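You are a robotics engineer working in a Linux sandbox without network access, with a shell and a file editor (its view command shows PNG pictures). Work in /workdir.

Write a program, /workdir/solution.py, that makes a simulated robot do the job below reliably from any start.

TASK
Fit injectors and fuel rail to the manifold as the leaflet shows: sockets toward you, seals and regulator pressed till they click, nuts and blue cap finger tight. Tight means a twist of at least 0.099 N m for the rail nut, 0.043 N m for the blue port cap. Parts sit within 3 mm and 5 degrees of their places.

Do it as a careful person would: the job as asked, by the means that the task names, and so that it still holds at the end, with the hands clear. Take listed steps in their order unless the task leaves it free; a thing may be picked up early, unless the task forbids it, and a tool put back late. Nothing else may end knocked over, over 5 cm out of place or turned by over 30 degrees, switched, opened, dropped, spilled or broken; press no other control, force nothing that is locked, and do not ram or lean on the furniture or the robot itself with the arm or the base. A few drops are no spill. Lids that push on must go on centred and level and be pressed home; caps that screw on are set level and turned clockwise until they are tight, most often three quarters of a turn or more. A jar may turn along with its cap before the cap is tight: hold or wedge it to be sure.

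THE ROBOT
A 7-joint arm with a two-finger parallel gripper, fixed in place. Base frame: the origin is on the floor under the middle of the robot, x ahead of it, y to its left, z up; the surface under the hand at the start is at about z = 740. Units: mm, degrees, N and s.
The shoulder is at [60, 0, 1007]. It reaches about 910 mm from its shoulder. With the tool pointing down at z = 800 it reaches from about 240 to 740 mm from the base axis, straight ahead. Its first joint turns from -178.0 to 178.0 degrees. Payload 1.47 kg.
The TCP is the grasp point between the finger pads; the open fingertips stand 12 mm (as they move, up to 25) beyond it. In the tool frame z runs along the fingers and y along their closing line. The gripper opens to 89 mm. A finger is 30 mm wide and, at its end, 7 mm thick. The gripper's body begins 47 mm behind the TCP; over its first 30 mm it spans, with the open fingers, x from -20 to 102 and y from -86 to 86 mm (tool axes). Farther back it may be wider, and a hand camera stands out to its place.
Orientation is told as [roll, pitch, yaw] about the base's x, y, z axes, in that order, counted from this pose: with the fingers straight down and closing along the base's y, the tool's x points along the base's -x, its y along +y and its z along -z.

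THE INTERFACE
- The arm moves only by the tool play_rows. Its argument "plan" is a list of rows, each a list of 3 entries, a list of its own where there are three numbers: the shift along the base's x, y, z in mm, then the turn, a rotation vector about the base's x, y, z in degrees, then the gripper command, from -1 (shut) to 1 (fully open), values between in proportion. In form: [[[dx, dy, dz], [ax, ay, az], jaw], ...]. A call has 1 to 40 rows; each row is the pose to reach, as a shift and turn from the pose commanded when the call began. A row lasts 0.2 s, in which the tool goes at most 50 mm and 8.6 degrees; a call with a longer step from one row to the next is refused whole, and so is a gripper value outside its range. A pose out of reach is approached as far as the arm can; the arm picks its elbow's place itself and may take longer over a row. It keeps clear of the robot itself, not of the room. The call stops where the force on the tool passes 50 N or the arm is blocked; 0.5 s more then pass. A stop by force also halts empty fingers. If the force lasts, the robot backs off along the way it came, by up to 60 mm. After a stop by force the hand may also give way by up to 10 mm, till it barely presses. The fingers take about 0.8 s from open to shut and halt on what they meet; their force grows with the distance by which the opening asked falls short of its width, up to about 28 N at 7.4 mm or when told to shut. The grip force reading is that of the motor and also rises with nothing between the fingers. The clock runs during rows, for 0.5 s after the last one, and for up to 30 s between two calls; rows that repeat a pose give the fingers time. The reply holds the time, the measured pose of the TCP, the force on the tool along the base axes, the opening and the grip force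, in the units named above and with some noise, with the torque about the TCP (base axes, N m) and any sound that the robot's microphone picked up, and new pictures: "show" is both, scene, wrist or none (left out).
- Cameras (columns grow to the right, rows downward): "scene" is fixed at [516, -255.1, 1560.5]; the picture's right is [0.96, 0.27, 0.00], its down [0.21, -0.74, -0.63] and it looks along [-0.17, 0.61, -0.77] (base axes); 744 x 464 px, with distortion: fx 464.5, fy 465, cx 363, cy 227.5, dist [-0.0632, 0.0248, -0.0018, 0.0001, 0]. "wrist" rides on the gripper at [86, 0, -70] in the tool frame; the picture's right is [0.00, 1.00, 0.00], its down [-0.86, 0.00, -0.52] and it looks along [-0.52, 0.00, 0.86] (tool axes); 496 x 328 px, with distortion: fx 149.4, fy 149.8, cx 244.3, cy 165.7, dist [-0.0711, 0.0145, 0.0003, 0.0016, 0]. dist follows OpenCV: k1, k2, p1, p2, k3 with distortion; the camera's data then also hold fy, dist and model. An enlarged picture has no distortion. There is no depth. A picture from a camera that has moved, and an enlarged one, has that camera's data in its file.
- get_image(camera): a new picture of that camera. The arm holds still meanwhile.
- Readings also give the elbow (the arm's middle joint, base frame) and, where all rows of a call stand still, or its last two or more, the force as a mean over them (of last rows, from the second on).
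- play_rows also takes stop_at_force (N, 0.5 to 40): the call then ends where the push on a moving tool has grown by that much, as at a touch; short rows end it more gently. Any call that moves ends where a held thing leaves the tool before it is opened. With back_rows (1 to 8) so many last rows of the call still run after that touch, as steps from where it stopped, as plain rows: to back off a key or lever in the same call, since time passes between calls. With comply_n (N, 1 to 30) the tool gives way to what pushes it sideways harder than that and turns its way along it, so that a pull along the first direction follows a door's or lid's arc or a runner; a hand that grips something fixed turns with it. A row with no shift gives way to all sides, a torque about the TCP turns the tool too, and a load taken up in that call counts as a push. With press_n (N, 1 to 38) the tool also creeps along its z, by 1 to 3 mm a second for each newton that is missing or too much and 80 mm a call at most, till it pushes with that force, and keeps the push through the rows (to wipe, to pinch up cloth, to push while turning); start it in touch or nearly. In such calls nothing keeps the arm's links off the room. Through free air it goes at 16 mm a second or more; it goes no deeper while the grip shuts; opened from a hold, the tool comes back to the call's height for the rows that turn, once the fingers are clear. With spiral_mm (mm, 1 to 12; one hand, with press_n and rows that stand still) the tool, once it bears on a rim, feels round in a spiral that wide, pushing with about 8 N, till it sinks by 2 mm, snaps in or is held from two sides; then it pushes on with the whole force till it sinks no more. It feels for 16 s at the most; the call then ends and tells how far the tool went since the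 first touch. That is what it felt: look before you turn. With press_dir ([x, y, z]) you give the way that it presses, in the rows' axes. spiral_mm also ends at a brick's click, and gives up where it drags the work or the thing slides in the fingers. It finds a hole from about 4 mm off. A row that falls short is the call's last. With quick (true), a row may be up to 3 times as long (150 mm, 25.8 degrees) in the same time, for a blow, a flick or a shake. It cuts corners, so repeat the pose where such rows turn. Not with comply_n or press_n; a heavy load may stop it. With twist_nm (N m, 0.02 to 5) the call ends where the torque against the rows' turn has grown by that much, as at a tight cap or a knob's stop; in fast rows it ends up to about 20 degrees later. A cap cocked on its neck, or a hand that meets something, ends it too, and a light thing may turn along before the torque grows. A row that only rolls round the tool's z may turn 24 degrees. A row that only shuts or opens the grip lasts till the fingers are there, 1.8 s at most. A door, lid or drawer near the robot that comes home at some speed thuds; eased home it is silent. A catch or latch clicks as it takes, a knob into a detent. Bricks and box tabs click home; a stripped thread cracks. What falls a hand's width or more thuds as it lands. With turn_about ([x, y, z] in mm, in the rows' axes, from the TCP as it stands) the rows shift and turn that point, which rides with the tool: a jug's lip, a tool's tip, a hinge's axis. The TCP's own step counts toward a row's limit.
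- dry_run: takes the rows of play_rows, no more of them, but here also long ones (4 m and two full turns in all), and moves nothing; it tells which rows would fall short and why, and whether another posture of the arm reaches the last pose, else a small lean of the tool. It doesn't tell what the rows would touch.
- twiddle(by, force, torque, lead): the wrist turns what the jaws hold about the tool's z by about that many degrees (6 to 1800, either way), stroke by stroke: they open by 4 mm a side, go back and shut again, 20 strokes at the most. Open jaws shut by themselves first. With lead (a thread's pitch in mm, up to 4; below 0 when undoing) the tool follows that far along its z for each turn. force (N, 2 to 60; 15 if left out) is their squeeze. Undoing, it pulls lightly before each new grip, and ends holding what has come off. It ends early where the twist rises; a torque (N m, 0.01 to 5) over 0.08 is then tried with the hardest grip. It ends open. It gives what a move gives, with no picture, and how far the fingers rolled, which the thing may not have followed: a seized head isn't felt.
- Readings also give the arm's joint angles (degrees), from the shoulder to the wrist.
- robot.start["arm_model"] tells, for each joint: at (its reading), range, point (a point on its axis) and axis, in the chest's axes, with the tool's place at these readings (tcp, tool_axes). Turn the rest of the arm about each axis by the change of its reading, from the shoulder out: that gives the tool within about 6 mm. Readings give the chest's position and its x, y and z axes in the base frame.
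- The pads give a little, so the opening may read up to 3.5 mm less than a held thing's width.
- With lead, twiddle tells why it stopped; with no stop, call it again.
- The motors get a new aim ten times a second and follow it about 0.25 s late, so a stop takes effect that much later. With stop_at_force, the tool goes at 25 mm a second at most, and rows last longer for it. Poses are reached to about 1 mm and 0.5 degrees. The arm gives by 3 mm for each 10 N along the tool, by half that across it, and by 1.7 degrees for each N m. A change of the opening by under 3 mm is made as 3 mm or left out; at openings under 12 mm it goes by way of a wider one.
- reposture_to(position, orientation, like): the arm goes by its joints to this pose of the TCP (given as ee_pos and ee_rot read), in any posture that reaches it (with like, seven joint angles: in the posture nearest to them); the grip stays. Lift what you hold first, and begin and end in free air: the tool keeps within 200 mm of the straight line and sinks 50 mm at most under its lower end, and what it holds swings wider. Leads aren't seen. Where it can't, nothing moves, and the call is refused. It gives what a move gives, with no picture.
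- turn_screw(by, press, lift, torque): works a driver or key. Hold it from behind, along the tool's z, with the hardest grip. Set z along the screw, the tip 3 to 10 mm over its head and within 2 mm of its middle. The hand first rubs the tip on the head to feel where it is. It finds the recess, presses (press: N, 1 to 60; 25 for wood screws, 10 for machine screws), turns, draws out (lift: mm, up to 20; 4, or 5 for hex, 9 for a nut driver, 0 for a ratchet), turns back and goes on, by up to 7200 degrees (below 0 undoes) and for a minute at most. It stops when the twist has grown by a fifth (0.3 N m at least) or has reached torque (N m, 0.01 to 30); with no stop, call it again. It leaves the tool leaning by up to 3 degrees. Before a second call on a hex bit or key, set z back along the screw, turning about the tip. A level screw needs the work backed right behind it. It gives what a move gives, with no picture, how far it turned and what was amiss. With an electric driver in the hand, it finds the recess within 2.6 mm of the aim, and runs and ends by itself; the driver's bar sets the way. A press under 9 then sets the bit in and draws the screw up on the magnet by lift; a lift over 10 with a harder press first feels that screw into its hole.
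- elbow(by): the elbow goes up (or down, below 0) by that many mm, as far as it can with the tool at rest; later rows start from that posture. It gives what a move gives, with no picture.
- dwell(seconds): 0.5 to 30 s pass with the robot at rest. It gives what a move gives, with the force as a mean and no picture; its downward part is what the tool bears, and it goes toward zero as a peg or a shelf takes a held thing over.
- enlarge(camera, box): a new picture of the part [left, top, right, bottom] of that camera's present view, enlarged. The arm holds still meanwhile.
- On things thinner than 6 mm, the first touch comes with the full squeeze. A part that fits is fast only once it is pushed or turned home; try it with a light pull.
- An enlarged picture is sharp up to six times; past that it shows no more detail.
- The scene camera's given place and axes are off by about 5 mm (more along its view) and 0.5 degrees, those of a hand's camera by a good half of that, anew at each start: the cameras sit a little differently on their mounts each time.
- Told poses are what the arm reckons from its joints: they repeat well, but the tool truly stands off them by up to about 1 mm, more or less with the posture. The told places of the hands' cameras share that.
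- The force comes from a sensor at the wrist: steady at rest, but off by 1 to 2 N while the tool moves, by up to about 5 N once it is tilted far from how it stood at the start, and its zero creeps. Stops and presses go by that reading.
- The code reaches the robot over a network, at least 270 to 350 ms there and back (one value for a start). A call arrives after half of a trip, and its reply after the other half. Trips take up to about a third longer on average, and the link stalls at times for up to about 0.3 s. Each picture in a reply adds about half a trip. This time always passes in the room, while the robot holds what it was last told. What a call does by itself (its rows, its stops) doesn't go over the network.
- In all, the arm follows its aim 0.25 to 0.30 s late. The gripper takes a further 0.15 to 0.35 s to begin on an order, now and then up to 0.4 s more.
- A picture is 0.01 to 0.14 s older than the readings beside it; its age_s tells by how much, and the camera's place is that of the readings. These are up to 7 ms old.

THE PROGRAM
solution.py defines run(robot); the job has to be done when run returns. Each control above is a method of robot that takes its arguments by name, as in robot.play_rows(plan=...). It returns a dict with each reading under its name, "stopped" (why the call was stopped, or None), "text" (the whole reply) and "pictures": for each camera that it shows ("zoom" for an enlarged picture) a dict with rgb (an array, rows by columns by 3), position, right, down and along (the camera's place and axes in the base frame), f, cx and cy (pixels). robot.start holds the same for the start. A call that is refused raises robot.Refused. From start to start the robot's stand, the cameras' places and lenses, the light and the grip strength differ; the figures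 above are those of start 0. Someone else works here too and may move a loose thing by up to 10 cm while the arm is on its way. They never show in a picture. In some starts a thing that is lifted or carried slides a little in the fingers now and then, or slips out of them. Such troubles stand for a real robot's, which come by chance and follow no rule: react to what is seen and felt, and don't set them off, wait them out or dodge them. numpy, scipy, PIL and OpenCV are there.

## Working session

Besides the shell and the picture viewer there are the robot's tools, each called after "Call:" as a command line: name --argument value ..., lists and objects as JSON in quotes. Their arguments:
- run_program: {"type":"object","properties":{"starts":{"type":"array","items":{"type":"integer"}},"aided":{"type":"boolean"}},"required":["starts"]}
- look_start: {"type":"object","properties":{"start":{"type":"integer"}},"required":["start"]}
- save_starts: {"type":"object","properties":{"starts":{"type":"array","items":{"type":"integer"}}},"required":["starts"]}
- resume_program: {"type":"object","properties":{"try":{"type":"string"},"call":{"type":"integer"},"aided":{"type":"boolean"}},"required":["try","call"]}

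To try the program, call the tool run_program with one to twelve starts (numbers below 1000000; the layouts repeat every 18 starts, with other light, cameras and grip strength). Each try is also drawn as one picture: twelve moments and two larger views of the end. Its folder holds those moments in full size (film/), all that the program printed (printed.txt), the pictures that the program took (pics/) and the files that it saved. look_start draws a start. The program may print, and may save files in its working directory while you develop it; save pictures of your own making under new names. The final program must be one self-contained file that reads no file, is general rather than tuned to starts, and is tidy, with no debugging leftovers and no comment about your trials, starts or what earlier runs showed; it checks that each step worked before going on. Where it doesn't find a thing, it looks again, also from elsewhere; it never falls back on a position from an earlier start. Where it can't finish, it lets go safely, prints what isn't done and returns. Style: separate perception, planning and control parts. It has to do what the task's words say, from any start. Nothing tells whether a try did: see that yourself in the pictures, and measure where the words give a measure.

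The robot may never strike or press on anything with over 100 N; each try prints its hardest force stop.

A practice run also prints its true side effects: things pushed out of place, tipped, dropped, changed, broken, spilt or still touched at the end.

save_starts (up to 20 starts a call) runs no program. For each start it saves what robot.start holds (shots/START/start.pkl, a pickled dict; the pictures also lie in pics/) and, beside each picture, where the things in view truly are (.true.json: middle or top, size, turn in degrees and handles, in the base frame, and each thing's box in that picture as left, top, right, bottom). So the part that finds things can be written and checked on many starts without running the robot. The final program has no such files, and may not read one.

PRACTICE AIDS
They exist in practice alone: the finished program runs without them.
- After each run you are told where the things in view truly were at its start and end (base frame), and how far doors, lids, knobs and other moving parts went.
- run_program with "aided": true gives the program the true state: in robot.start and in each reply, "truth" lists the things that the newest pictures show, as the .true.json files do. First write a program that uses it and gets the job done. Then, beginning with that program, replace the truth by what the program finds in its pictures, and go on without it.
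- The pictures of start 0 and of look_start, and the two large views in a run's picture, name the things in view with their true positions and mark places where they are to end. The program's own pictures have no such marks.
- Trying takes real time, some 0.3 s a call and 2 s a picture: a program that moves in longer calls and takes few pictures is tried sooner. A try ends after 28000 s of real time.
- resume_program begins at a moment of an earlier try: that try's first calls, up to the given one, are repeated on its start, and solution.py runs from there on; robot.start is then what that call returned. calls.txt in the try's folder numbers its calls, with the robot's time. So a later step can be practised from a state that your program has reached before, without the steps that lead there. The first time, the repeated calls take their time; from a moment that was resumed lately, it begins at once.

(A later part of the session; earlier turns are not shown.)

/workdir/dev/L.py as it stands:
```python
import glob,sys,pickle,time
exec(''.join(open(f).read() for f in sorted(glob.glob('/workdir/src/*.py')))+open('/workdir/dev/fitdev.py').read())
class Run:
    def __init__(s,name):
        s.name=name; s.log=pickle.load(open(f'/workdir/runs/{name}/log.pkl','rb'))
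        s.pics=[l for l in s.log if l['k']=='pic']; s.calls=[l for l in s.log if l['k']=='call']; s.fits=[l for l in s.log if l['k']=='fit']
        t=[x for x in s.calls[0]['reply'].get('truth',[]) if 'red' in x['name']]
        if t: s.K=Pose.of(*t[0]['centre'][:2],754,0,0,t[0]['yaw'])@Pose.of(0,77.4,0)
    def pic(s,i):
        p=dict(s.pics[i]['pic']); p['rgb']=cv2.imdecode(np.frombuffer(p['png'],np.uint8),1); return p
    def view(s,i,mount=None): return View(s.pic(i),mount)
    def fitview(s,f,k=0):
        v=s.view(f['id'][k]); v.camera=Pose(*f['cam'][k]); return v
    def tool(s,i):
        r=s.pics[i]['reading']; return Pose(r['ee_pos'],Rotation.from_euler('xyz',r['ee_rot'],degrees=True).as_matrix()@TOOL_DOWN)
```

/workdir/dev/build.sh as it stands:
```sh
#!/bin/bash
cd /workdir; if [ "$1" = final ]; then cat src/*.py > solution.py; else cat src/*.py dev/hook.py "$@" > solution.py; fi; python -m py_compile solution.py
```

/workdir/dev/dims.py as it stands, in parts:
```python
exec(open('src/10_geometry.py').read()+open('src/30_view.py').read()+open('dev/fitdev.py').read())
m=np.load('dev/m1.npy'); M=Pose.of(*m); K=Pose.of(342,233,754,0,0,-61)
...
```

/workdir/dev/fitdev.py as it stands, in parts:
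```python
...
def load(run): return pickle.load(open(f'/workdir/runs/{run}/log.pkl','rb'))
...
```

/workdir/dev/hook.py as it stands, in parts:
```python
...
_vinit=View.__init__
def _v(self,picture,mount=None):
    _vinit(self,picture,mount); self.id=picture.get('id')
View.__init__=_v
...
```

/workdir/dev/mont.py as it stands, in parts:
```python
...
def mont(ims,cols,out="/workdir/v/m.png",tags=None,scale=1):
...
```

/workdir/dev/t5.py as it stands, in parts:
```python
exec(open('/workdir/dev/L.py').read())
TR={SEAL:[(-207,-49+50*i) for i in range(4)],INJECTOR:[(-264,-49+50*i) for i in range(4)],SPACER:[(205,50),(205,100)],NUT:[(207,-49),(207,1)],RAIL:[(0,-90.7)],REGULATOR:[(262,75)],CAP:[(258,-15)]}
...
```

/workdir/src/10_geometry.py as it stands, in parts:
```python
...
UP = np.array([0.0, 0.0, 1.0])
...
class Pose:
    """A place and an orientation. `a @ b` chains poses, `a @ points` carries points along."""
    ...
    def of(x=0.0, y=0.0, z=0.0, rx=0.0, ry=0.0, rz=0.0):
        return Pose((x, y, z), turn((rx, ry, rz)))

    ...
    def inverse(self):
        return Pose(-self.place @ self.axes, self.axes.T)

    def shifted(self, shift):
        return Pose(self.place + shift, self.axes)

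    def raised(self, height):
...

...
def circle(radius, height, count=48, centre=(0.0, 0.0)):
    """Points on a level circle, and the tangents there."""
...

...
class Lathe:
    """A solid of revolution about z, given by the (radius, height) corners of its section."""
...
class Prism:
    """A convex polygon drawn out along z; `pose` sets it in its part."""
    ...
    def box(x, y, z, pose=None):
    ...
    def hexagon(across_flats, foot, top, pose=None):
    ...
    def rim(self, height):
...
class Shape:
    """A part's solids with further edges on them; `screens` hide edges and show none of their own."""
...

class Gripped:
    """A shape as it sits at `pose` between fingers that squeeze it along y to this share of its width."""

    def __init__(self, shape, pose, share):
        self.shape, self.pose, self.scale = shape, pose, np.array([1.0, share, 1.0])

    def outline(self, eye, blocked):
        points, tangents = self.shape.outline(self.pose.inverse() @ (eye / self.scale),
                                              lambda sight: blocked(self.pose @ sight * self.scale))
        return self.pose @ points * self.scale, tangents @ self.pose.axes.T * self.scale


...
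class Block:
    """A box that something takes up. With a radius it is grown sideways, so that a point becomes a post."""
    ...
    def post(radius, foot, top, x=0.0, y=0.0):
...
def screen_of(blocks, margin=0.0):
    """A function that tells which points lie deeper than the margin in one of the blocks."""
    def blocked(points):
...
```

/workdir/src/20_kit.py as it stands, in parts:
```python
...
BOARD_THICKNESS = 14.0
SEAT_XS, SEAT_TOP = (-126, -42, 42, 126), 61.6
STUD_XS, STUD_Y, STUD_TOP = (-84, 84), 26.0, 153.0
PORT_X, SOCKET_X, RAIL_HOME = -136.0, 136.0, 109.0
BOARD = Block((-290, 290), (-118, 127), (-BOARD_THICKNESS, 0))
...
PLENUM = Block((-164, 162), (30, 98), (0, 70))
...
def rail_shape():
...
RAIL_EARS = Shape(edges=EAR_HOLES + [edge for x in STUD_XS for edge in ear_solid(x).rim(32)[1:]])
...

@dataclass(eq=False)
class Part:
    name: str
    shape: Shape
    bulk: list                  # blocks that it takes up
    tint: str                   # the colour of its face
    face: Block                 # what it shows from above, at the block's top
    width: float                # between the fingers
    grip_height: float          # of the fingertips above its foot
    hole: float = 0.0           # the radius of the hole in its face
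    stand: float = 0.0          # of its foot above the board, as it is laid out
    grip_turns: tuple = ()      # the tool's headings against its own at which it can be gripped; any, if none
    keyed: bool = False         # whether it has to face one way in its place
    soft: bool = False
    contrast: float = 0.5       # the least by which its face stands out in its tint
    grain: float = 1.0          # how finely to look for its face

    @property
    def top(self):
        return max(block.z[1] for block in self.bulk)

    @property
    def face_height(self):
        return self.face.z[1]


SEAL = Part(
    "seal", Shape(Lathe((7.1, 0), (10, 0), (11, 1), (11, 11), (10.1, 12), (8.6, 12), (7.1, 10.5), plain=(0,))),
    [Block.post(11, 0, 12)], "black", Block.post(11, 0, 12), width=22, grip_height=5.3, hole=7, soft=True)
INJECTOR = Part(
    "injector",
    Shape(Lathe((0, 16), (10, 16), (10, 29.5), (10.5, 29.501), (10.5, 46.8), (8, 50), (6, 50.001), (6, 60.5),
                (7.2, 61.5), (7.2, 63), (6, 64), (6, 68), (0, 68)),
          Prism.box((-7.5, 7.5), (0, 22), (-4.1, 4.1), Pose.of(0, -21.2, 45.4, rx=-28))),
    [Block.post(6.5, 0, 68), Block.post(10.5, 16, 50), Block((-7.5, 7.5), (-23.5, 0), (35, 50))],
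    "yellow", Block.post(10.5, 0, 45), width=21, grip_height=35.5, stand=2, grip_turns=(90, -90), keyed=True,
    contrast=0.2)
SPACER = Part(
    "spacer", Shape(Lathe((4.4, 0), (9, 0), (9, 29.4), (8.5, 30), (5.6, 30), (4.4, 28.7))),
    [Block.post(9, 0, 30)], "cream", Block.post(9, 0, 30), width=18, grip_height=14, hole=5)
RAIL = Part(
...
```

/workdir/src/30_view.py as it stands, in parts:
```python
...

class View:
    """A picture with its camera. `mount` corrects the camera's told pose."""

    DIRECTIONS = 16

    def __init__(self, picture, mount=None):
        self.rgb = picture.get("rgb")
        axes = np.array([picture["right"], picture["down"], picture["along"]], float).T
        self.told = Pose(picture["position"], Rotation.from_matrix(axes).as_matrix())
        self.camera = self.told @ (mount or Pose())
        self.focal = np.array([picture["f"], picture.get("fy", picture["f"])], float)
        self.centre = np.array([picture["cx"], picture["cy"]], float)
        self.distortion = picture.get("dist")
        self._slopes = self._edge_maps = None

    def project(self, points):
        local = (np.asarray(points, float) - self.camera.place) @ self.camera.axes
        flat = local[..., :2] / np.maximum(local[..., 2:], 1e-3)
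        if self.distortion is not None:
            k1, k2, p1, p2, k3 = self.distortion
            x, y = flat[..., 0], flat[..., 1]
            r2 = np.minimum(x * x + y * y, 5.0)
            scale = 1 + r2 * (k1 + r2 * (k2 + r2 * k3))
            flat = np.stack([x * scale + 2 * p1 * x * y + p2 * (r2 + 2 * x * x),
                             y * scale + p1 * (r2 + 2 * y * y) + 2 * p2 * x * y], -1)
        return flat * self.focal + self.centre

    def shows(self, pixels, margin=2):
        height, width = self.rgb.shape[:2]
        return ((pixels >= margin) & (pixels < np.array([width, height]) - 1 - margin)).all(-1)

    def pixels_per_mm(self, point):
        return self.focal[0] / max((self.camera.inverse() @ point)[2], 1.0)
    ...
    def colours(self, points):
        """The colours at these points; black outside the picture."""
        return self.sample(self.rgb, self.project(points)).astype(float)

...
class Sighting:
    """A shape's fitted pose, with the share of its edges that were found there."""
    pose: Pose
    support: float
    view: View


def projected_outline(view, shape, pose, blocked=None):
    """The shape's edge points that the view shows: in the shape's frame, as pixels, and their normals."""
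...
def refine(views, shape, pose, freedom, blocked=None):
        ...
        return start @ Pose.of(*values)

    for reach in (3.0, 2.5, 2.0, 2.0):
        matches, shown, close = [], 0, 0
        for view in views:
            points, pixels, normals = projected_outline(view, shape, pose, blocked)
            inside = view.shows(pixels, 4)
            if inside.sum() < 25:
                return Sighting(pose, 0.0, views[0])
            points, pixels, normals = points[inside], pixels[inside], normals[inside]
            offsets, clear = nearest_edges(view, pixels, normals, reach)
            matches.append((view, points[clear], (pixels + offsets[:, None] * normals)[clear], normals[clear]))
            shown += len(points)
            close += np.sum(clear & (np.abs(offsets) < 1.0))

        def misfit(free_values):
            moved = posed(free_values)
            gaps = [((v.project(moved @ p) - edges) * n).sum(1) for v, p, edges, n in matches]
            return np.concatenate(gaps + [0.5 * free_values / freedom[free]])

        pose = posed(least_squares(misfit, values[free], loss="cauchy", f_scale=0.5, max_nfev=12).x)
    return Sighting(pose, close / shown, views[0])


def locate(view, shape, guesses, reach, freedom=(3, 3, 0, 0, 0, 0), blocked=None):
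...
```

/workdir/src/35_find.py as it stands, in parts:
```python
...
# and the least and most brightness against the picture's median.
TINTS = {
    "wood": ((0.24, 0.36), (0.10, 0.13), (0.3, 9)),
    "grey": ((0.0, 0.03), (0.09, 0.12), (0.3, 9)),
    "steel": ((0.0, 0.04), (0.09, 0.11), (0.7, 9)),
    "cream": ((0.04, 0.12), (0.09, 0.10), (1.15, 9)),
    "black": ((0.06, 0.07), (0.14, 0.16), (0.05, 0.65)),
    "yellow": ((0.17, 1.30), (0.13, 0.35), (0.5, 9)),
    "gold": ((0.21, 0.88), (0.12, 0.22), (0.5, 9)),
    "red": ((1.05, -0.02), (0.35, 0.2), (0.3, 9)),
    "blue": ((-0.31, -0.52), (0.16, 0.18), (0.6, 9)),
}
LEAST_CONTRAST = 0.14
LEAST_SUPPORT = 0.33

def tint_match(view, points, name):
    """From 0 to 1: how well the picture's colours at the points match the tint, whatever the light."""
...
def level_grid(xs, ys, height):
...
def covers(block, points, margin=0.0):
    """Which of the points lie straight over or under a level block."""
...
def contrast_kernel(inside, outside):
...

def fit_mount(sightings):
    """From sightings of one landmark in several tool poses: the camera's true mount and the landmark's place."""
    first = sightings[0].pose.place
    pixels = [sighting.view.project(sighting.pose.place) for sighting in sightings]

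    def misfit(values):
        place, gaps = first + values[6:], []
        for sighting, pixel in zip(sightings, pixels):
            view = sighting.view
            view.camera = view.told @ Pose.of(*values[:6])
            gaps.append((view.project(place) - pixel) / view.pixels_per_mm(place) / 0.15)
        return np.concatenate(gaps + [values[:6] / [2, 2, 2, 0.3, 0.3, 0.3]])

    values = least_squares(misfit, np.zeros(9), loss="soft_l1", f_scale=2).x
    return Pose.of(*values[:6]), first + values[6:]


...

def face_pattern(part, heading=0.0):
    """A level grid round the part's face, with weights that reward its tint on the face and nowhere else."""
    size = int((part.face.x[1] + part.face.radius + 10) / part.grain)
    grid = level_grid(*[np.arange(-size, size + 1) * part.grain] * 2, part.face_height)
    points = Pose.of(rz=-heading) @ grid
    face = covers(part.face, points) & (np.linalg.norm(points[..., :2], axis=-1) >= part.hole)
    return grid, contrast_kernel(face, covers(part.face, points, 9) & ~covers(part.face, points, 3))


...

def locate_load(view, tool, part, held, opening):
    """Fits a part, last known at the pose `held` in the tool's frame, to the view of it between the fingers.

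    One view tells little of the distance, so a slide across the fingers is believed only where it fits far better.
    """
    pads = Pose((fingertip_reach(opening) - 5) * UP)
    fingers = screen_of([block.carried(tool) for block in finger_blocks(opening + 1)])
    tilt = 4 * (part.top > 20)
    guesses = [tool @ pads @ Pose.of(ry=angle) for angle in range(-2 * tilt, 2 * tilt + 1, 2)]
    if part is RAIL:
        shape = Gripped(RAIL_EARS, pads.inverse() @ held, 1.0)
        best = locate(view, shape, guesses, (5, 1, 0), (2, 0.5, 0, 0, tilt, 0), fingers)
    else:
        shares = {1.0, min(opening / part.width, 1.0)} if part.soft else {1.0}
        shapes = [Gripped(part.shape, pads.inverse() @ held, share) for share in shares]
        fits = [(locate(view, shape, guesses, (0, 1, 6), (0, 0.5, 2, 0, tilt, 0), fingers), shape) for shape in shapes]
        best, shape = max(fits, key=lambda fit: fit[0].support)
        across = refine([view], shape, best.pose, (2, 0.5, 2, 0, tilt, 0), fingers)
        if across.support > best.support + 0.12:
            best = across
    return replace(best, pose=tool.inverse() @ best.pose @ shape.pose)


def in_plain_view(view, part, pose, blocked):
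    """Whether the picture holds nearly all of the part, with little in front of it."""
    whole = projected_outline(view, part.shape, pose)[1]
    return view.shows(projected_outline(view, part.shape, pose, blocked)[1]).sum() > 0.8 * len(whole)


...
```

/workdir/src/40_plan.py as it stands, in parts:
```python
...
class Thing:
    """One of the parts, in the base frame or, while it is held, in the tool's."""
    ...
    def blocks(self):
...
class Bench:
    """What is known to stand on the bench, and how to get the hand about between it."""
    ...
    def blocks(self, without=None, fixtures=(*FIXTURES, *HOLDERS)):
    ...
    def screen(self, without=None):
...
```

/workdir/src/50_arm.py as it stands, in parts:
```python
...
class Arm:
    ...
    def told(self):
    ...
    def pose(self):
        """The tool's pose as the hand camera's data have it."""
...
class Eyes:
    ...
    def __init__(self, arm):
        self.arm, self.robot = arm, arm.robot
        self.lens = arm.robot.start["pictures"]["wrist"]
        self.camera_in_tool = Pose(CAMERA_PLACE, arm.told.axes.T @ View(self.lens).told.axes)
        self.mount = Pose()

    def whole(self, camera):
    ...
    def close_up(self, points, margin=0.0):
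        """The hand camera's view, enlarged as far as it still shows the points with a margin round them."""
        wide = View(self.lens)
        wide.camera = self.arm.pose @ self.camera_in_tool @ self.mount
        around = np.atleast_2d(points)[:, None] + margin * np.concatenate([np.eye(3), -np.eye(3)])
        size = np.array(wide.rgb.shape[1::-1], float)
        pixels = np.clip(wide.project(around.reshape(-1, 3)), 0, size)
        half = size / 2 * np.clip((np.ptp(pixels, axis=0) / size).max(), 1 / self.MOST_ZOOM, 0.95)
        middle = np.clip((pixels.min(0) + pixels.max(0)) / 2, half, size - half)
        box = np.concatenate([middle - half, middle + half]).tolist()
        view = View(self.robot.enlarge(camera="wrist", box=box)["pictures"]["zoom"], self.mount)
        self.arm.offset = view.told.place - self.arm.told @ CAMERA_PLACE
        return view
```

```bash
cd /workdir; python - <<'E'
def sub(f,a,b,n=1):
    s=open(f).read(); assert s.count(a)>=1,(f,a); open(f,'w').write(s.replace(a,b,n))
def cut(f,a,b,new):
    s=open(f).read(); i=s.index(a); j=s.index(b,i) if b else len(s); open(f,'w').write(s[:i]+new+s[j:])
g='src/10_geometry.py'
cut(g,'class Gripped:','@dataclass\nclass Block','''class Posed:
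    """A shape set at a pose in another frame, and squeezed along that frame's y to a share of its width."""

    def __init__(self, shape, pose, share=1.0):
        self.shape, self.pose, self.scale = shape, pose, np.array([1.0, share, 1.0])

    def outline(self, eye, blocked=None):
        hides = None if blocked is None else lambda sight: blocked(self.pose @ sight * self.scale)
        points, tangents = self.shape.outline(self.pose.inverse() @ (eye / self.scale), hides)
        return self.pose @ points * self.scale, tangents @ self.pose.axes.T * self.scale


''')
k='src/20_kit.py'
cut(k,'@dataclass(eq=False)\nclass Part','@dataclass\nclass Snap','''@dataclass
class Repose:
    """A way for a part to rest on a level surface."""
    pose: Pose                  # of the part, from the point on the surface under the middle of its face
    height: float               # of its face
    turns: range = range(1)     # the headings at which it looks different


def lying(radius, middle, roll=0.0, lean=90.0, period=360):
    """On its side, with the point of its axis that is `middle` above its foot at the height `radius`."""
    return Repose(Pose.of(z=radius, ry=lean) @ Pose.of(z=-middle, rz=roll), 1.5 * radius, range(0, period, 10))


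def upside_down(height, turns=range(1)):
    return Repose(Pose.of(z=height, rx=180), height, turns)


@dataclass(eq=False)
class Part:
    name: str
    shape: Shape
    bulk: list                  # blocks that it takes up
    tint: str                   # the colour of its face
    face: Block                 # what it shows from above, at the block's top
    tumbled: list               # how it may rest other than upright
    width: float                # between the fingers
    grip_height: float          # of the fingertips above its foot
    hole: float = 0.0           # the radius of the hole in its face
    grip_turns: tuple = ()      # the tool's headings against its own at which it can be gripped; any, if none
    keyed: bool = False         # whether it has to face one way in its place
    soft: bool = False
    grain: float = 1.0          # how finely to look for its face

    @property
    def top(self):
        return max(block.z[1] for block in self.bulk)

    @property
    def face_height(self):
        return self.face.z[1]

    @property
    def reposes(self):
        turns = range(0, 360 if self.keyed else 60 if self.grip_turns else 1, 10)
        return [Repose(Pose(), self.face_height, turns), *self.tumbled]


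SEAL = Part(
    "seal", Shape(Lathe((7.1, 0), (10, 0), (11, 1), (11, 11), (10.1, 12), (8.6, 12), (7.1, 10.5), plain=(0,))),
    [Block.post(11, 0, 12)], "black", Block.post(11, 0, 12), [lying(11, 6, period=180)],
    width=22, grip_height=5.3, hole=7, soft=True)
INJECTOR = Part(
    "injector",
    Shape(Lathe((0, 16), (10, 16), (10, 29.5), (10.5, 29.501), (10.5, 46.8), (8, 50), (6, 50.001), (6, 60.5),
                (7.2, 61.5), (7.2, 63), (6, 64), (6, 68), (0, 68)),
          Prism.box((-7.5, 7.5), (0, 22), (-4.1, 4.1), Pose.of(0, -21.2, 45.4, rx=-28))),
    [Block.post(6.5, 0, 68), Block.post(10.5, 16, 50), Block((-7.5, 7.5), (-23.5, 0), (35, 50))],
    "yellow", Block.post(10.5, 0, 45), [lying(10.5, 39, roll) for roll in (8, 172)],
    width=21, grip_height=35.5, grip_turns=(90, -90), keyed=True)
SPACER = Part(
    "spacer", Shape(Lathe((4.4, 0), (9, 0), (9, 29.4), (8.5, 30), (5.6, 30), (4.4, 28.7))),
    [Block.post(9, 0, 30)], "cream", Block.post(9, 0, 30), [lying(9, 15, period=180)],
    width=18, grip_height=14, hole=5)
RAIL = Part(
    "rail", rail_shape(),
    [Block((-154, 154), (-10, 10), (14, 32)), Block((-180, -154), (-6, 6), (17, 29)),
     Block.post(4, 32, 46, PORT_X), Block.post(13, 32, 41, SOCKET_X),
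     *[Block.post(10, 0, 14, x) for x in SEAT_XS], *[Block((x - 12, x + 12), (10, 37), (27, 32)) for x in STUD_XS]],
    "red", Block((-154, 154), (-10, 10), (0, 31.5)), [],
    width=20, grip_height=11.3, grip_turns=(0, 180), keyed=True, grain=2.5)
NUT_BODY = Prism.hexagon(12.95, 0.8, 10)
NUT = Part(
    "nut", Shape(Lathe((0, 0), (7.87, 0), (7.87, 0.8), (0, 0.8), plain=(0,)), screens=[NUT_BODY],
                 edges=[circle(4.1, 11, 40), *Prism.hexagon(11.4, 10, 11).rim(11), *NUT_BODY.rim(10), *NUT_BODY.rim(1.7)]),
    [Block.post(7.7, 0, 11)], "steel", Block.post(6.2, 0, 11), [lying(7.2, 5.5, lean=98), upside_down(11)],
    width=13, grip_height=3.5, hole=4.2, grip_turns=(30, 90, 150, -30, -90, -150))
REGULATOR = Part(
    "regulator", Shape(Lathe((0, 10), (17, 10), (17, 19.5), (18.9, 20), (18.9, 22.1), (17, 22.7), (17, 34), (13, 38),
                             (2.5, 38.001), (2.5, 48), (0, 48))),
    [Block.post(6, 0, 10), Block.post(18, 10, 38), Block.post(2.5, 38, 48)],
    "gold", Block.post(18, 0, 32), [lying(18, 23)], width=35, grip_height=22)
CAP = Part(
    "blue cap", Shape(Lathe((0, 0), (7.8, 0), (7.8, 15), (0, 15))),
    [Block.post(8, 0, 15)], "blue", Block.post(8, 0, 13), [lying(7.8, 7.5), upside_down(15)], width=16, grip_height=5.2)
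PARTS_BY_SIZE = [RAIL, REGULATOR, INJECTOR, SPACER, SEAL, CAP, NUT]


''')
v='src/30_view.py'
cut(v,'class View:','    def project(','''class View:
    """A picture with its camera. `mount` corrects the camera's told pose, and `grey` is how it shows grey things."""

    DIRECTIONS = 16

    def __init__(self, picture, mount=None, grey=1.0):
        self.picture, self.rgb, self.grey = picture, picture["rgb"], grey
        axes = np.array([picture["right"], picture["down"], picture["along"]], float).T
        self.told = Pose(picture["position"], Rotation.from_matrix(axes).as_matrix())
        self.camera = self.told @ (mount or Pose())
        self.focal = np.array([picture["f"], picture.get("fy", picture["f"])], float)
        self.centre = np.array([picture["cx"], picture["cy"]], float)
        self.distortion = picture.get("dist")
        self._slopes = self._edge_maps = None

    def reduced(self, factor):
        """The same view with its pixels merged, `factor` by `factor`."""
        if factor < 2:
            return self
        height, width = np.array(self.rgb.shape[:2]) // factor
        rgb = cv2.resize(self.rgb[:height * factor, :width * factor], (width, height), interpolation=cv2.INTER_AREA)
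        (f, fy), (cx, cy) = self.focal / factor, (self.centre + 0.5) / factor - 0.5
        return View(dict(self.picture, rgb=rgb, f=f, fy=fy, cx=cx, cy=cy), self.told.inverse() @ self.camera, self.grey)

''')
sub(v,"self.project(points)).astype(float)","self.project(points)).astype(float) / self.grey")
f='src/35_find.py'
cut(f,'TINTS = {','LEAST_SUPPORT','''TINTS = {
    "wood": ((0.24, 0.36), (0.10, 0.13), (0.3, 9)),
    "grey": ((0.0, 0.03), (0.09, 0.12), (0.3, 9)),
    "steel": ((0.01, 0.04), (0.07, 0.08), (0.6, 9)),
    "cream": ((0.045, 0.12), (0.06, 0.06), (1.0, 9)),
    "black": ((0.06, 0.08), (0.13, 0.14), (0.05, 0.68)),
    "yellow": ((0.17, 1.25), (0.09, 0.28), (0.5, 9)),
    "gold": ((0.215, 0.85), (0.09, 0.17), (0.4, 9)),
    "red": ((1.03, -0.02), (0.3, 0.15), (0.3, 9)),
    "blue": ((-0.24, -0.47), (0.12, 0.13), (0.6, 9)),
}
LEAST_CONTRAST = 0.16
''')
sub(f,'def fit_mount(','''def grey_of(view, manifold):
    """The colour in which the view shows the manifold's grey, at a brightness of 1."""
    colours = view.colours(manifold @ level_grid(range(-140, 141, 5), range(50, 80, 5), PLENUM.z[1])).reshape(-1, 3) + 1
    return np.median(colours / colours[:, 1:2], axis=0)


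def fit_mount(''')
s=open(f).read(); load=s[s.index('def locate_load'):s.index('def in_plain_view')].replace('Gripped(RAIL_EARS, pads.inverse() @ held, 1.0)','Posed(RAIL_EARS, pads.inverse() @ held)').replace('Gripped(','Posed(')
cut(f,'def face_pattern(',None,'''def face_kernel(part, heading):
    """Weights on a level grid that reward the part's tint on its face and nowhere round it."""
    size = int((part.face.x[1] + part.face.radius + 10) / part.grain)
    points = Pose.of(rz=-heading) @ level_grid(*[np.arange(-size, size + 1) * part.grain] * 2, 0)
    face = covers(part.face, points) & (np.linalg.norm(points[..., :2], axis=-1) >= part.hole)
    return contrast_kernel(face, covers(part.face, points, 9) & ~covers(part.face, points, 3))


def tinted_spots(view, part, middle, reach):
    """Poses within reach of the middle at which the part's face seems to show, and how much it stands out there."""
    axis = np.arange(-reach, reach, part.grain)
    match = tint_match(view, middle @ level_grid(axis, axis, part.face_height), part.tint)
    headings = range(0, 180, 2) if part is RAIL else [0]
    kernels = [face_kernel(part, heading) for heading in headings]
    scores = np.array([cv2.filter2D(match, -1, kernel, borderType=cv2.BORDER_CONSTANT) for kernel in kernels])
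    best = scores.max(0)
    peaks = (best > LEAST_CONTRAST) & (best == cv2.dilate(best, np.ones(kernels[0].shape, np.uint8)))
    return [(middle @ Pose.of(axis[column], axis[row], part.face_height, rz=headings[scores[:, row, column].argmax()]),
             float(best[row, column])) for row, column in np.argwhere(peaks)]


def ground_under(view, face, height, manifold):
    """The pose on the board, or on the table beside it, under a face of this height that shows where `face` does."""
    sight = face.place - view.camera.place
    for ground in (manifold.place[2], manifold.place[2] - BOARD_THICKNESS):
        spot = face.shifted(sight * (ground + height - face.place[2]) / sight[2]).raised(-height)
        if covers(BOARD, manifold.inverse() @ spot.place):
            break
    return spot


def in_plain_view(view, shape, pose, blocked):
    """Whether the picture holds nearly all of the shape, with little in front of it."""
    whole = projected_outline(view, shape, pose)[1]
    return view.shows(projected_outline(view, shape, pose, blocked)[1]).sum() > 0.7 * len(whole)


def identify(view, part, face, manifold, blocked):
    """Fits the part whose face shows near `face`, in whichever way of resting suits the view best."""
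    coarse = view.reduced(int(view.pixels_per_mm(face.place) / 1.2))
    best = Sighting(face, 0.0, view)
    for repose in part.reposes:
        shape, spot = Posed(part.shape, repose.pose), ground_under(view, face, repose.height, manifold)
        if not in_plain_view(view, shape, spot, blocked):
            continue
        turns = [half + angle for half in (0, 180) for angle in (-1.5, 0, 1.5)] if part is RAIL else repose.turns
        guesses = [spot @ Pose.of(rz=angle) for angle in turns]
        freedom, reach = (3, 3, 0, 0, 0, 10 * (len(turns) > 1)), 6 * part.grain
        sighting = locate(coarse, shape, guesses, (reach, reach, 0), freedom, blocked)
        if coarse is not view:
            sighting = locate(view, shape, [sighting.pose], (1, 1, 0), freedom, blocked)
        if sighting.support > best.support + 0.05:
            best = replace(sighting, pose=sighting.pose @ repose.pose)
    return best


def find_loose(view, middle, part, manifold, blocked):
    """Sightings of the parts of this kind round the middle; the support of each counts its tint in."""
    sightings = []
    for face, contrast in tinted_spots(view, part, middle, 230):
        sighting = identify(view, part, face, manifold, blocked)
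        if sighting.support > LEAST_SUPPORT:
            sightings.append(replace(sighting, support=sighting.support + contrast))
    return sightings


'''+load.rstrip()+'\n')
a='src/50_arm.py'
sub(a,"        self.mount = Pose()\n","        self.mount, self.grey = Pose(), 1.0\n")
sub(a,'["zoom"], self.mount)','["zoom"], self.mount, self.grey)')
sub('dev/hook.py','''def _v(self,picture,mount=None):
    _vinit(self,picture,mount)''','''def _v(self,picture,*a):
    _vinit(self,picture,*a)''')
sub('dev/L.py','def view(s,i,mount=None): return View(s.pic(i),mount)','def view(s,i,*a): return View(s.pic(i),*a)')
E
cat > dev/t6.py <<'E'
exec(open('/workdir/dev/L.py').read())
TR={SEAL:[(-207,-49+50*i) for i in range(4)],INJECTOR:[(-264,-49+50*i) for i in range(4)],SPACER:[(205,50),(205,100)],NUT:[(207,-49),(207,1)],RAIL:[(0,-90.7)],REGULATOR:[(262,75)],CAP:[(258,-15)]}
for n in map(int,sys.argv[1:]):
    R=Run(f'016_start{n}'); ids=[i for i,p in enumerate(R.pics) if p['stack'][-1:]==['survey']][:3]
    f=[f for f in R.fits if f['shape']=='SEAT_ROW'][-1]; K=Pose(*f['pose']); v=R.fitview(f); mount=v.told.inverse()@v.camera
    grey=grey_of(v,K); vs=[R.view(i,mount,grey) for i in ids]; B=Bench(K); t=time.time(); out=[]
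    for p in PARTS_BY_SIZE:
        ss=[s for v,x in zip(vs,(230,0,-230)) for s in find_loose(v,K@Pose.of(x),p,K,B.screen())]; o=[]
        for s in sorted(ss,key=lambda s:-s.support):
            if not screen_of(B.blocks(fixtures=()))(s.pose@[p.face_height/2*UP]).any():
                q=K.inverse()@s.pose; d=min(np.linalg.norm(q.place[:2]-x) for x in TR[p])
                ok=d<5 and q.lean<10 and (not p.keyed or abs(q.heading)<8)
                o.append(f'{s.support:.2f}'+('' if ok else f'!({q.place[0]:.0f},{q.place[1]:.0f},l{q.lean:.0f},h{q.heading:.0f})'))
                B.loose.append(Thing(p,s.pose))
        out.append(p.name[:3]+' '+' '.join(o))
    print(n,' | '.join(out),round(time.time()-t))
E
python dev/t6.py 0 1 2 3 > /tmp/a & python dev/t6.py 5 6 7 8 9; wait; cat /tmp/a
```

```text
5 rai 1.50 | reg 1.69 | inj 1.16 1.14 0.96 0.95 | spa 1.73 1.60 1.04!(225,-156,l90,h16) 0.86!(268,-146,l90,h16) 0.77!(303,-153,l90,h38) 0.61!(228,-47,l90,h176) 0.53!(-175,-103,l90,h-1) 0.52!(197,-17,l90,h80) | sea 1.55!(-198,1,l90,h-171) 1.47 1.46!(-198,97,l90,h161) 1.45 1.45!(257,-149,l90,h13) 0.73!(142,-27,l90,h48) 0.71!(-268,92,l0,h-0) 0.63!(-150,-42,l90,h71) | blu 1.60 0.70!(-448,92,l90,h115) 0.67!(310,147,l90,h-50) 0.66!(378,130,l0,h-0) 0.64!(333,148,l90,h-102) | nut 1.50!(60,114,l98,h5) 1.09!(137,-34,l98,h95) 0.97!(358,-152,l98,h-133) 0.69!(373,-142,l98,h106) 0.62!(423,-103,l98,h-84) 0.60!(332,-130,l98,h-87) 33
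6 rai 1.49 | reg 1.65 | inj 1.13 1.10 1.00 0.99 | spa 1.72 1.59 1.02!(228,-156,l90,h16) 0.66!(318,-169,l90,h68) 0.58!(205,-67,l90,h86) 0.58!(-173,-103,l90,h-1) | sea 1.55!(-198,1,l90,h-178) 1.48 1.46 1.39 0.84!(143,-22,l90,h37) 0.77!(-268,93,l0,h-0) | blu 1.60 0.70!(380,123,l90,h118) 0.56!(331,136,l0,h-0) | nut 1.57!(213,-0,l180,h-0) 1.55!(129,-47,l98,h-89) 0.78!(315,-148,l180,h-0) 0.66!(329,-128,l180,h-0) 0.64!(367,-142,l98,h65) 0.63!(276,-143,l180,h-0) 37
7 rai 1.42 | reg 1.67 | inj 1.16 1.12 1.02 0.99 | spa 1.69 1.59 1.03!(227,-157,l90,h15) 1.00!(277,-147,l90,h-174) 0.64!(204,-67,l90,h81) 0.63!(199,-18,l90,h75) 0.60!(-143,-37,l90,h-0) | sea 1.46!(-197,1,l90,h-169) 1.42 1.41 1.36 0.81!(143,-29,l90,h57) | blu 1.56 0.69!(375,138,l0,h0) 0.63!(331,136,l0,h0) 0.59!(320,135,l90,h132) | nut 1.52!(129,-47,l98,h-90) 1.42!(61,114,l98,h7) 33
8 rai 1.46 | reg 1.68 | inj 1.19 1.13 1.00 0.99 | spa 1.71 1.63 0.97!(228,-156,l90,h16) 0.62!(436,-163,l90,h121) 0.62!(316,-164,l90,h51) 0.52!(205,-46,l0,h-0) | sea 1.69!(-198,1,l90,h-173) 1.48 1.46 1.37 0.73!(-268,92,l0,h-0) | blu 1.61 0.70!(323,137,l90,h8) 0.68!(377,131,l0,h-0) 0.60!(-389,131,l0,h-0) | nut 1.58 1.56!(129,-47,l98,h-89) 0.81!(458,-149,l98,h161) 0.75!(279,-147,l98,h143) 0.70!(362,-151,l98,h20) 0.68!(331,-127,l180,h-0) 33
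9 rai 1.43 | reg 1.65 | inj 1.14 1.12 0.99 0.99 | spa 1.71 1.61 1.05!(230,-154,l90,h16) 0.69!(444,-148,l90,h149) | sea 1.50!(-198,2,l90,h-174) 1.48 1.48 1.41 | blu 1.56 0.70!(354,144,l90,h-165) 0.65!(-463,100,l90,h20) 0.65!(313,137,l90,h73) 0.60!(374,138,l0,h-0) | nut 1.62!(206,-1,l180,h-0) 1.51!(129,-47,l98,h-90) 1.43!(212,-51,l180,h-0) 1.40!(60,115,l98,h4) 1.23!(-39,112,l98,h-33) 0.99!(4,123,l98,h90) 0.76!(398,-163,l98,h-123) 0.67!(462,-123,l98,h-133) 0.61!(287,-139,l180,h-0) 0.61!(317,-131,l180,h-0) 29
0 rai 1.47 | reg 1.61 | inj 1.14 1.11 0.99 0.99 | spa 1.68 1.57 1.03!(274,-145,l90,h-171) 1.01!(229,-155,l90,h16) 0.66!(306,-155,l90,h45) 0.56!(-173,-102,l90,h-2) 0.55!(229,-47,l90,h177) | sea 1.54!(-198,1,l90,h-176) 1.44 1.38 1.30 | blu 1.52 0.76!(373,130,l90,h128) 0.64!(329,136,l0,h-0) 0.62!(318,135,l90,h130) | nut 1.58!(129,-46,l98,h-90) 1.49!(207,-0,l180,h-0) 0.77!(435,-153,l98,h62) 0.63!(286,-140,l180,h-0) 0.62!(363,-121,l98,h-89) 32
1 rai 1.44 | reg 1.64 | inj 1.12 1.08 0.99 0.98 | spa 1.72 1.63 1.00!(231,-155,l90,h16) 0.60!(315,-165,l90,h49) | sea 1.71!(-198,1,l90,h-177) 1.55 1.47 1.38 0.84!(143,-21,l90,h38) 0.77!(-269,93,l0,h-0) | blu 1.61 0.81!(381,132,l0,h-0) 0.61!(331,136,l180,h-0) | nut 1.58!(207,-0,l180,h-0) 1.56!(129,-46,l98,h-90) 1.44!(207,-51,l180,h-0) 0.87!(209,-144,l98,h111) 0.74!(327,-129,l180,h-0) 0.66!(283,-149,l98,h127) 0.62!(383,-113,l180,h-0) 0.61!(429,-152,l180,h-0) 34
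2 rai 1.46 | reg 1.61 | inj 1.20 1.05 0.98 0.98 | spa 1.69 1.60 1.01!(224,-158,l90,h16) 0.59!(324,-130,l90,h17) 0.55!(-174,-102,l90,h-1) 0.52!(-71,-73,l90,h98) | sea 1.66!(-198,1,l90,h-176) 1.65!(-197,-47,l90,h-162) 1.44 1.37 0.84!(143,-21,l90,h36) 0.73!(-268,93,l0,h-0) | blu 1.61 0.74!(379,122,l90,h117) 0.62!(330,135,l0,h-0) 0.50!(312,137,l0,h-0) | nut 1.56!(129,-47,l98,h-89) 1.50 1.47!(208,-51,l180,h-0) 0.86!(208,-145,l98,h110) 0.67!(331,-156,l180,h-0) 0.66!(277,-143,l180,h-0) 0.62!(395,-159,l0,h19) 34
3 rai 1.46 | reg 1.59 | inj 1.13 1.09 0.97 0.97 | spa 1.75 1.63 1.06!(228,-157,l90,h17) 0.64!(438,-163,l90,h124) 0.61!(326,-130,l90,h16) | sea 1.65!(-199,1,l90,h-175) 1.50 1.42 1.39 0.76!(-268,92,l0,h0) | blu 1.62 0.75!(380,132,l0,h0) 0.71!(331,136,l0,h0) | nut 1.58!(129,-47,l98,h-89) 1.49!(208,-1,l180,h0) 1.38!(207,-51,l180,h0) 0.73!(456,-127,l180,h0) 0.68!(324,-161,l0,h39) 0.67!(378,-146,l98,h85) 0.63!(428,-102,l98,h-82) 34
```

```bash
cd /workdir; python - <<'E'
def sub(f,a,b,n=1):
    s=open(f).read(); assert s.count(a)>=1,(f,a); open(f,'w').write(s.replace(a,b,n))
v='src/30_view.py'
sub(v,'''    """A shape's fitted pose, with the share of its edges that were found there."""
    pose: Pose
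    support: float
    view: View
''','''    """A shape's fitted pose, with the share of its edges that were found there."""
    pose: Pose
    view: View
    support: float = 0.0
    evidence: float = 0.0   # grows with the edges that were found and shrinks with those that were not
''')
sub(v,"return Sighting(pose, 0.0, views[0])","return Sighting(pose, views[0])")
sub(v,"return Sighting(pose, close / shown, views[0])","return Sighting(pose, views[0], close / shown, close - 0.4 * (shown - close))")
f='src/35_find.py'
sub(f,"Sighting(face, 0.0, view)","Sighting(face, view)")
sub(f,"if sighting.support > best.support + 0.05:","if sighting.evidence > best.evidence:")
sub(f,"replace(sighting, support=sighting.support + contrast)","replace(sighting, evidence=sighting.evidence * contrast)")
sub(f,"the support of each counts its tint in","the evidence for each counts its tint in")
sub('dev/t6.py',"-s.support","-s.evidence"); sub('dev/t6.py',"{s.support:.2f}","{s.evidence:.0f}")
E
python dev/t6.py 0 1 2 > /tmp/a & python dev/t6.py 5 8 9; wait; cat /tmp/a
```

```text
5 rai 1007 | reg 200 | inj 105 95 63 59 | spa 168 122 14!(303,-153,l90,h38) 12!(225,-156,l90,h16) 11!(268,-146,l90,h16) 7!(228,-47,l90,h176) 2!(197,-17,l90,h80) 1!(-175,-103,l90,h-1) | sea 114 104 99 91 63!(257,-149,l90,h13) 5!(-150,-42,l90,h71) 4!(142,-27,l90,h48) 4!(-268,92,l0,h-0) | blu 59 4!(310,147,l90,h-50) 4!(378,130,l0,h-0) 4!(-448,92,l90,h115) 3!(333,148,l90,h-102) | nut 23!(358,-152,l98,h-133) 21!(60,114,l98,h5) 13!(137,-34,l98,h95) 4!(423,-103,l98,h-84) 3!(332,-130,l98,h-87) 2!(373,-142,l98,h106) 31
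8 rai 948 | reg 199 | inj 113 93 74 65 | spa 163 134 6!(228,-156,l90,h16) 5!(436,-163,l90,h121) 5!(316,-164,l90,h51) 3!(205,-46,l0,h-0) | sea 112 111 96 86 6!(-268,92,l0,h-0) | blu 58 4!(323,137,l90,h8) 4!(377,131,l0,h-0) 2!(-389,131,l180,h-0) | nut 84 30!(129,-47,l98,h-89) 6!(362,-151,l98,h20) 4!(279,-147,l98,h143) 2!(331,-127,l180,h-0) 2!(458,-149,l98,h161) 32
9 rai 885 | reg 189 | inj 95 94 72 64 | spa 161 125 13!(230,-154,l90,h16) 10!(444,-148,l90,h149) | sea 100 99 98 89 | blu 55 5!(354,144,l90,h-165) 3!(313,137,l90,h73) 3!(374,138,l0,h-0) 2!(-463,100,l90,h20) 1!(-462,75,l180,h-0) | nut 73 37 27!(129,-47,l98,h-90) 24!(43,116,l0,h30) 20!(-36,116,l0,h30) 15!(4,123,l98,h90) 8!(398,-163,l98,h-123) 4!(462,-123,l98,h-133) 1!(287,-139,l180,h-0) 1!(317,-131,l180,h-0) 35
0 rai 975 | reg 182 | inj 100 87 70 64 | spa 159 125 19!(274,-145,l90,h-171) 9!(229,-155,l90,h16) 7!(306,-155,l90,h45) 5!(229,-47,l90,h177) 2!(-173,-102,l90,h-2) | sea 101 100 96 81 | blu 52 6!(373,130,l90,h128) 4!(329,136,l0,h-0) 3!(318,135,l90,h130) | nut 56 30!(129,-46,l98,h-90) 3!(363,-121,l98,h-89) 3!(435,-153,l98,h62) 2!(286,-140,l180,h-0) 30
1 rai 909 | reg 186 | inj 95 82 69 64 | spa 165 138 9!(231,-155,l90,h16) 4!(315,-165,l90,h49) | sea 132 114 98 89 11!(143,-21,l90,h38) 7!(-269,93,l0,h-0) | blu 59 8!(381,122,l90,h123) 2!(331,136,l180,h-0) 2!(-389,132,l180,h-0) | nut 64 46 30!(129,-46,l98,h-90) 4!(327,-129,l180,h-0) 2!(209,-144,l98,h111) 1!(429,-152,l180,h-0) 1!(283,-149,l98,h127) 1!(383,-113,l180,h-0) 32
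2 rai 940 | reg 177 | inj 117 76 68 62 | spa 159 128 9!(224,-158,l90,h16) 4!(324,-130,l90,h17) 3!(-71,-73,l90,h98) 2!(-174,-102,l90,h-1) | sea 120 109 87 86 13!(143,-21,l90,h36) 6!(-268,93,l0,h-0) | blu 59 5!(379,122,l90,h117) 3!(330,135,l0,h-0) 2!(-393,126,l90,h33) 1!(312,137,l0,h-0) | nut 66 47 29!(129,-47,l98,h-89) 2!(208,-145,l98,h110) 2!(331,-156,l180,h-0) 2!(277,-143,l180,h-0) 1!(395,-159,l0,h19) 33
```

```bash
cd /workdir; cat > dev/t7.py <<'E'
exec(open('/workdir/dev/L.py').read())
ims=[]
for n in (5,8,0,7):
    R=Run(f'016_start{n}'); ids=[i for i,p in enumerate(R.pics) if p['stack'][-1:]==['survey']][:3]
    f=[f for f in R.fits if f['shape']=='SEAT_ROW'][-1]; K=Pose(*f['pose']); v=R.fitview(f); mount=v.told.inverse()@v.camera
    grey=grey_of(v,K); v=R.view(ids[0],mount,grey); B=Bench(K)
    for face,c in tinted_spots(v,NUT,K@Pose.of(230),230):
        q=K.inverse()@face.place
        if abs(q[0]-207)<10 and -60<q[1]<10:
            s=identify(v,NUT,face,K,B.screen()); print(n,q,round(c,2),s.support,s.evidence)
    c=v.project(K@(207,-24,5)).astype(int); ims.append(cv2.resize(v.rgb[c[1]-45:c[1]+45,c[0]-35:c[0]+35],None,fx=5,fy=5,interpolation=cv2.INTER_CUBIC))
mont(ims,4)
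E
python dev/t7.py
```

```text
5 [207. -48.  11.] 0.95 0.4350282485875706 37.0
5 [207.   0.  11.] 0.96 0.5668449197860963 73.6
8 [207. -49.  11.] 0.94 0.4742857142857143 46.199999999999996
8 [207.  -0.  11.] 0.96 0.6203208556149733 87.6
0 [206. -49.  11.] 0.87 0.3785310734463277 23.0
0 [207.   0.  11.] 0.87 0.5355191256830601 64.0
7 [208. -49.  11.] 0.95 0.7659574468085106 31.6
7 [207.   0.  11.] 0.97 0.5401069518716578 66.6
```

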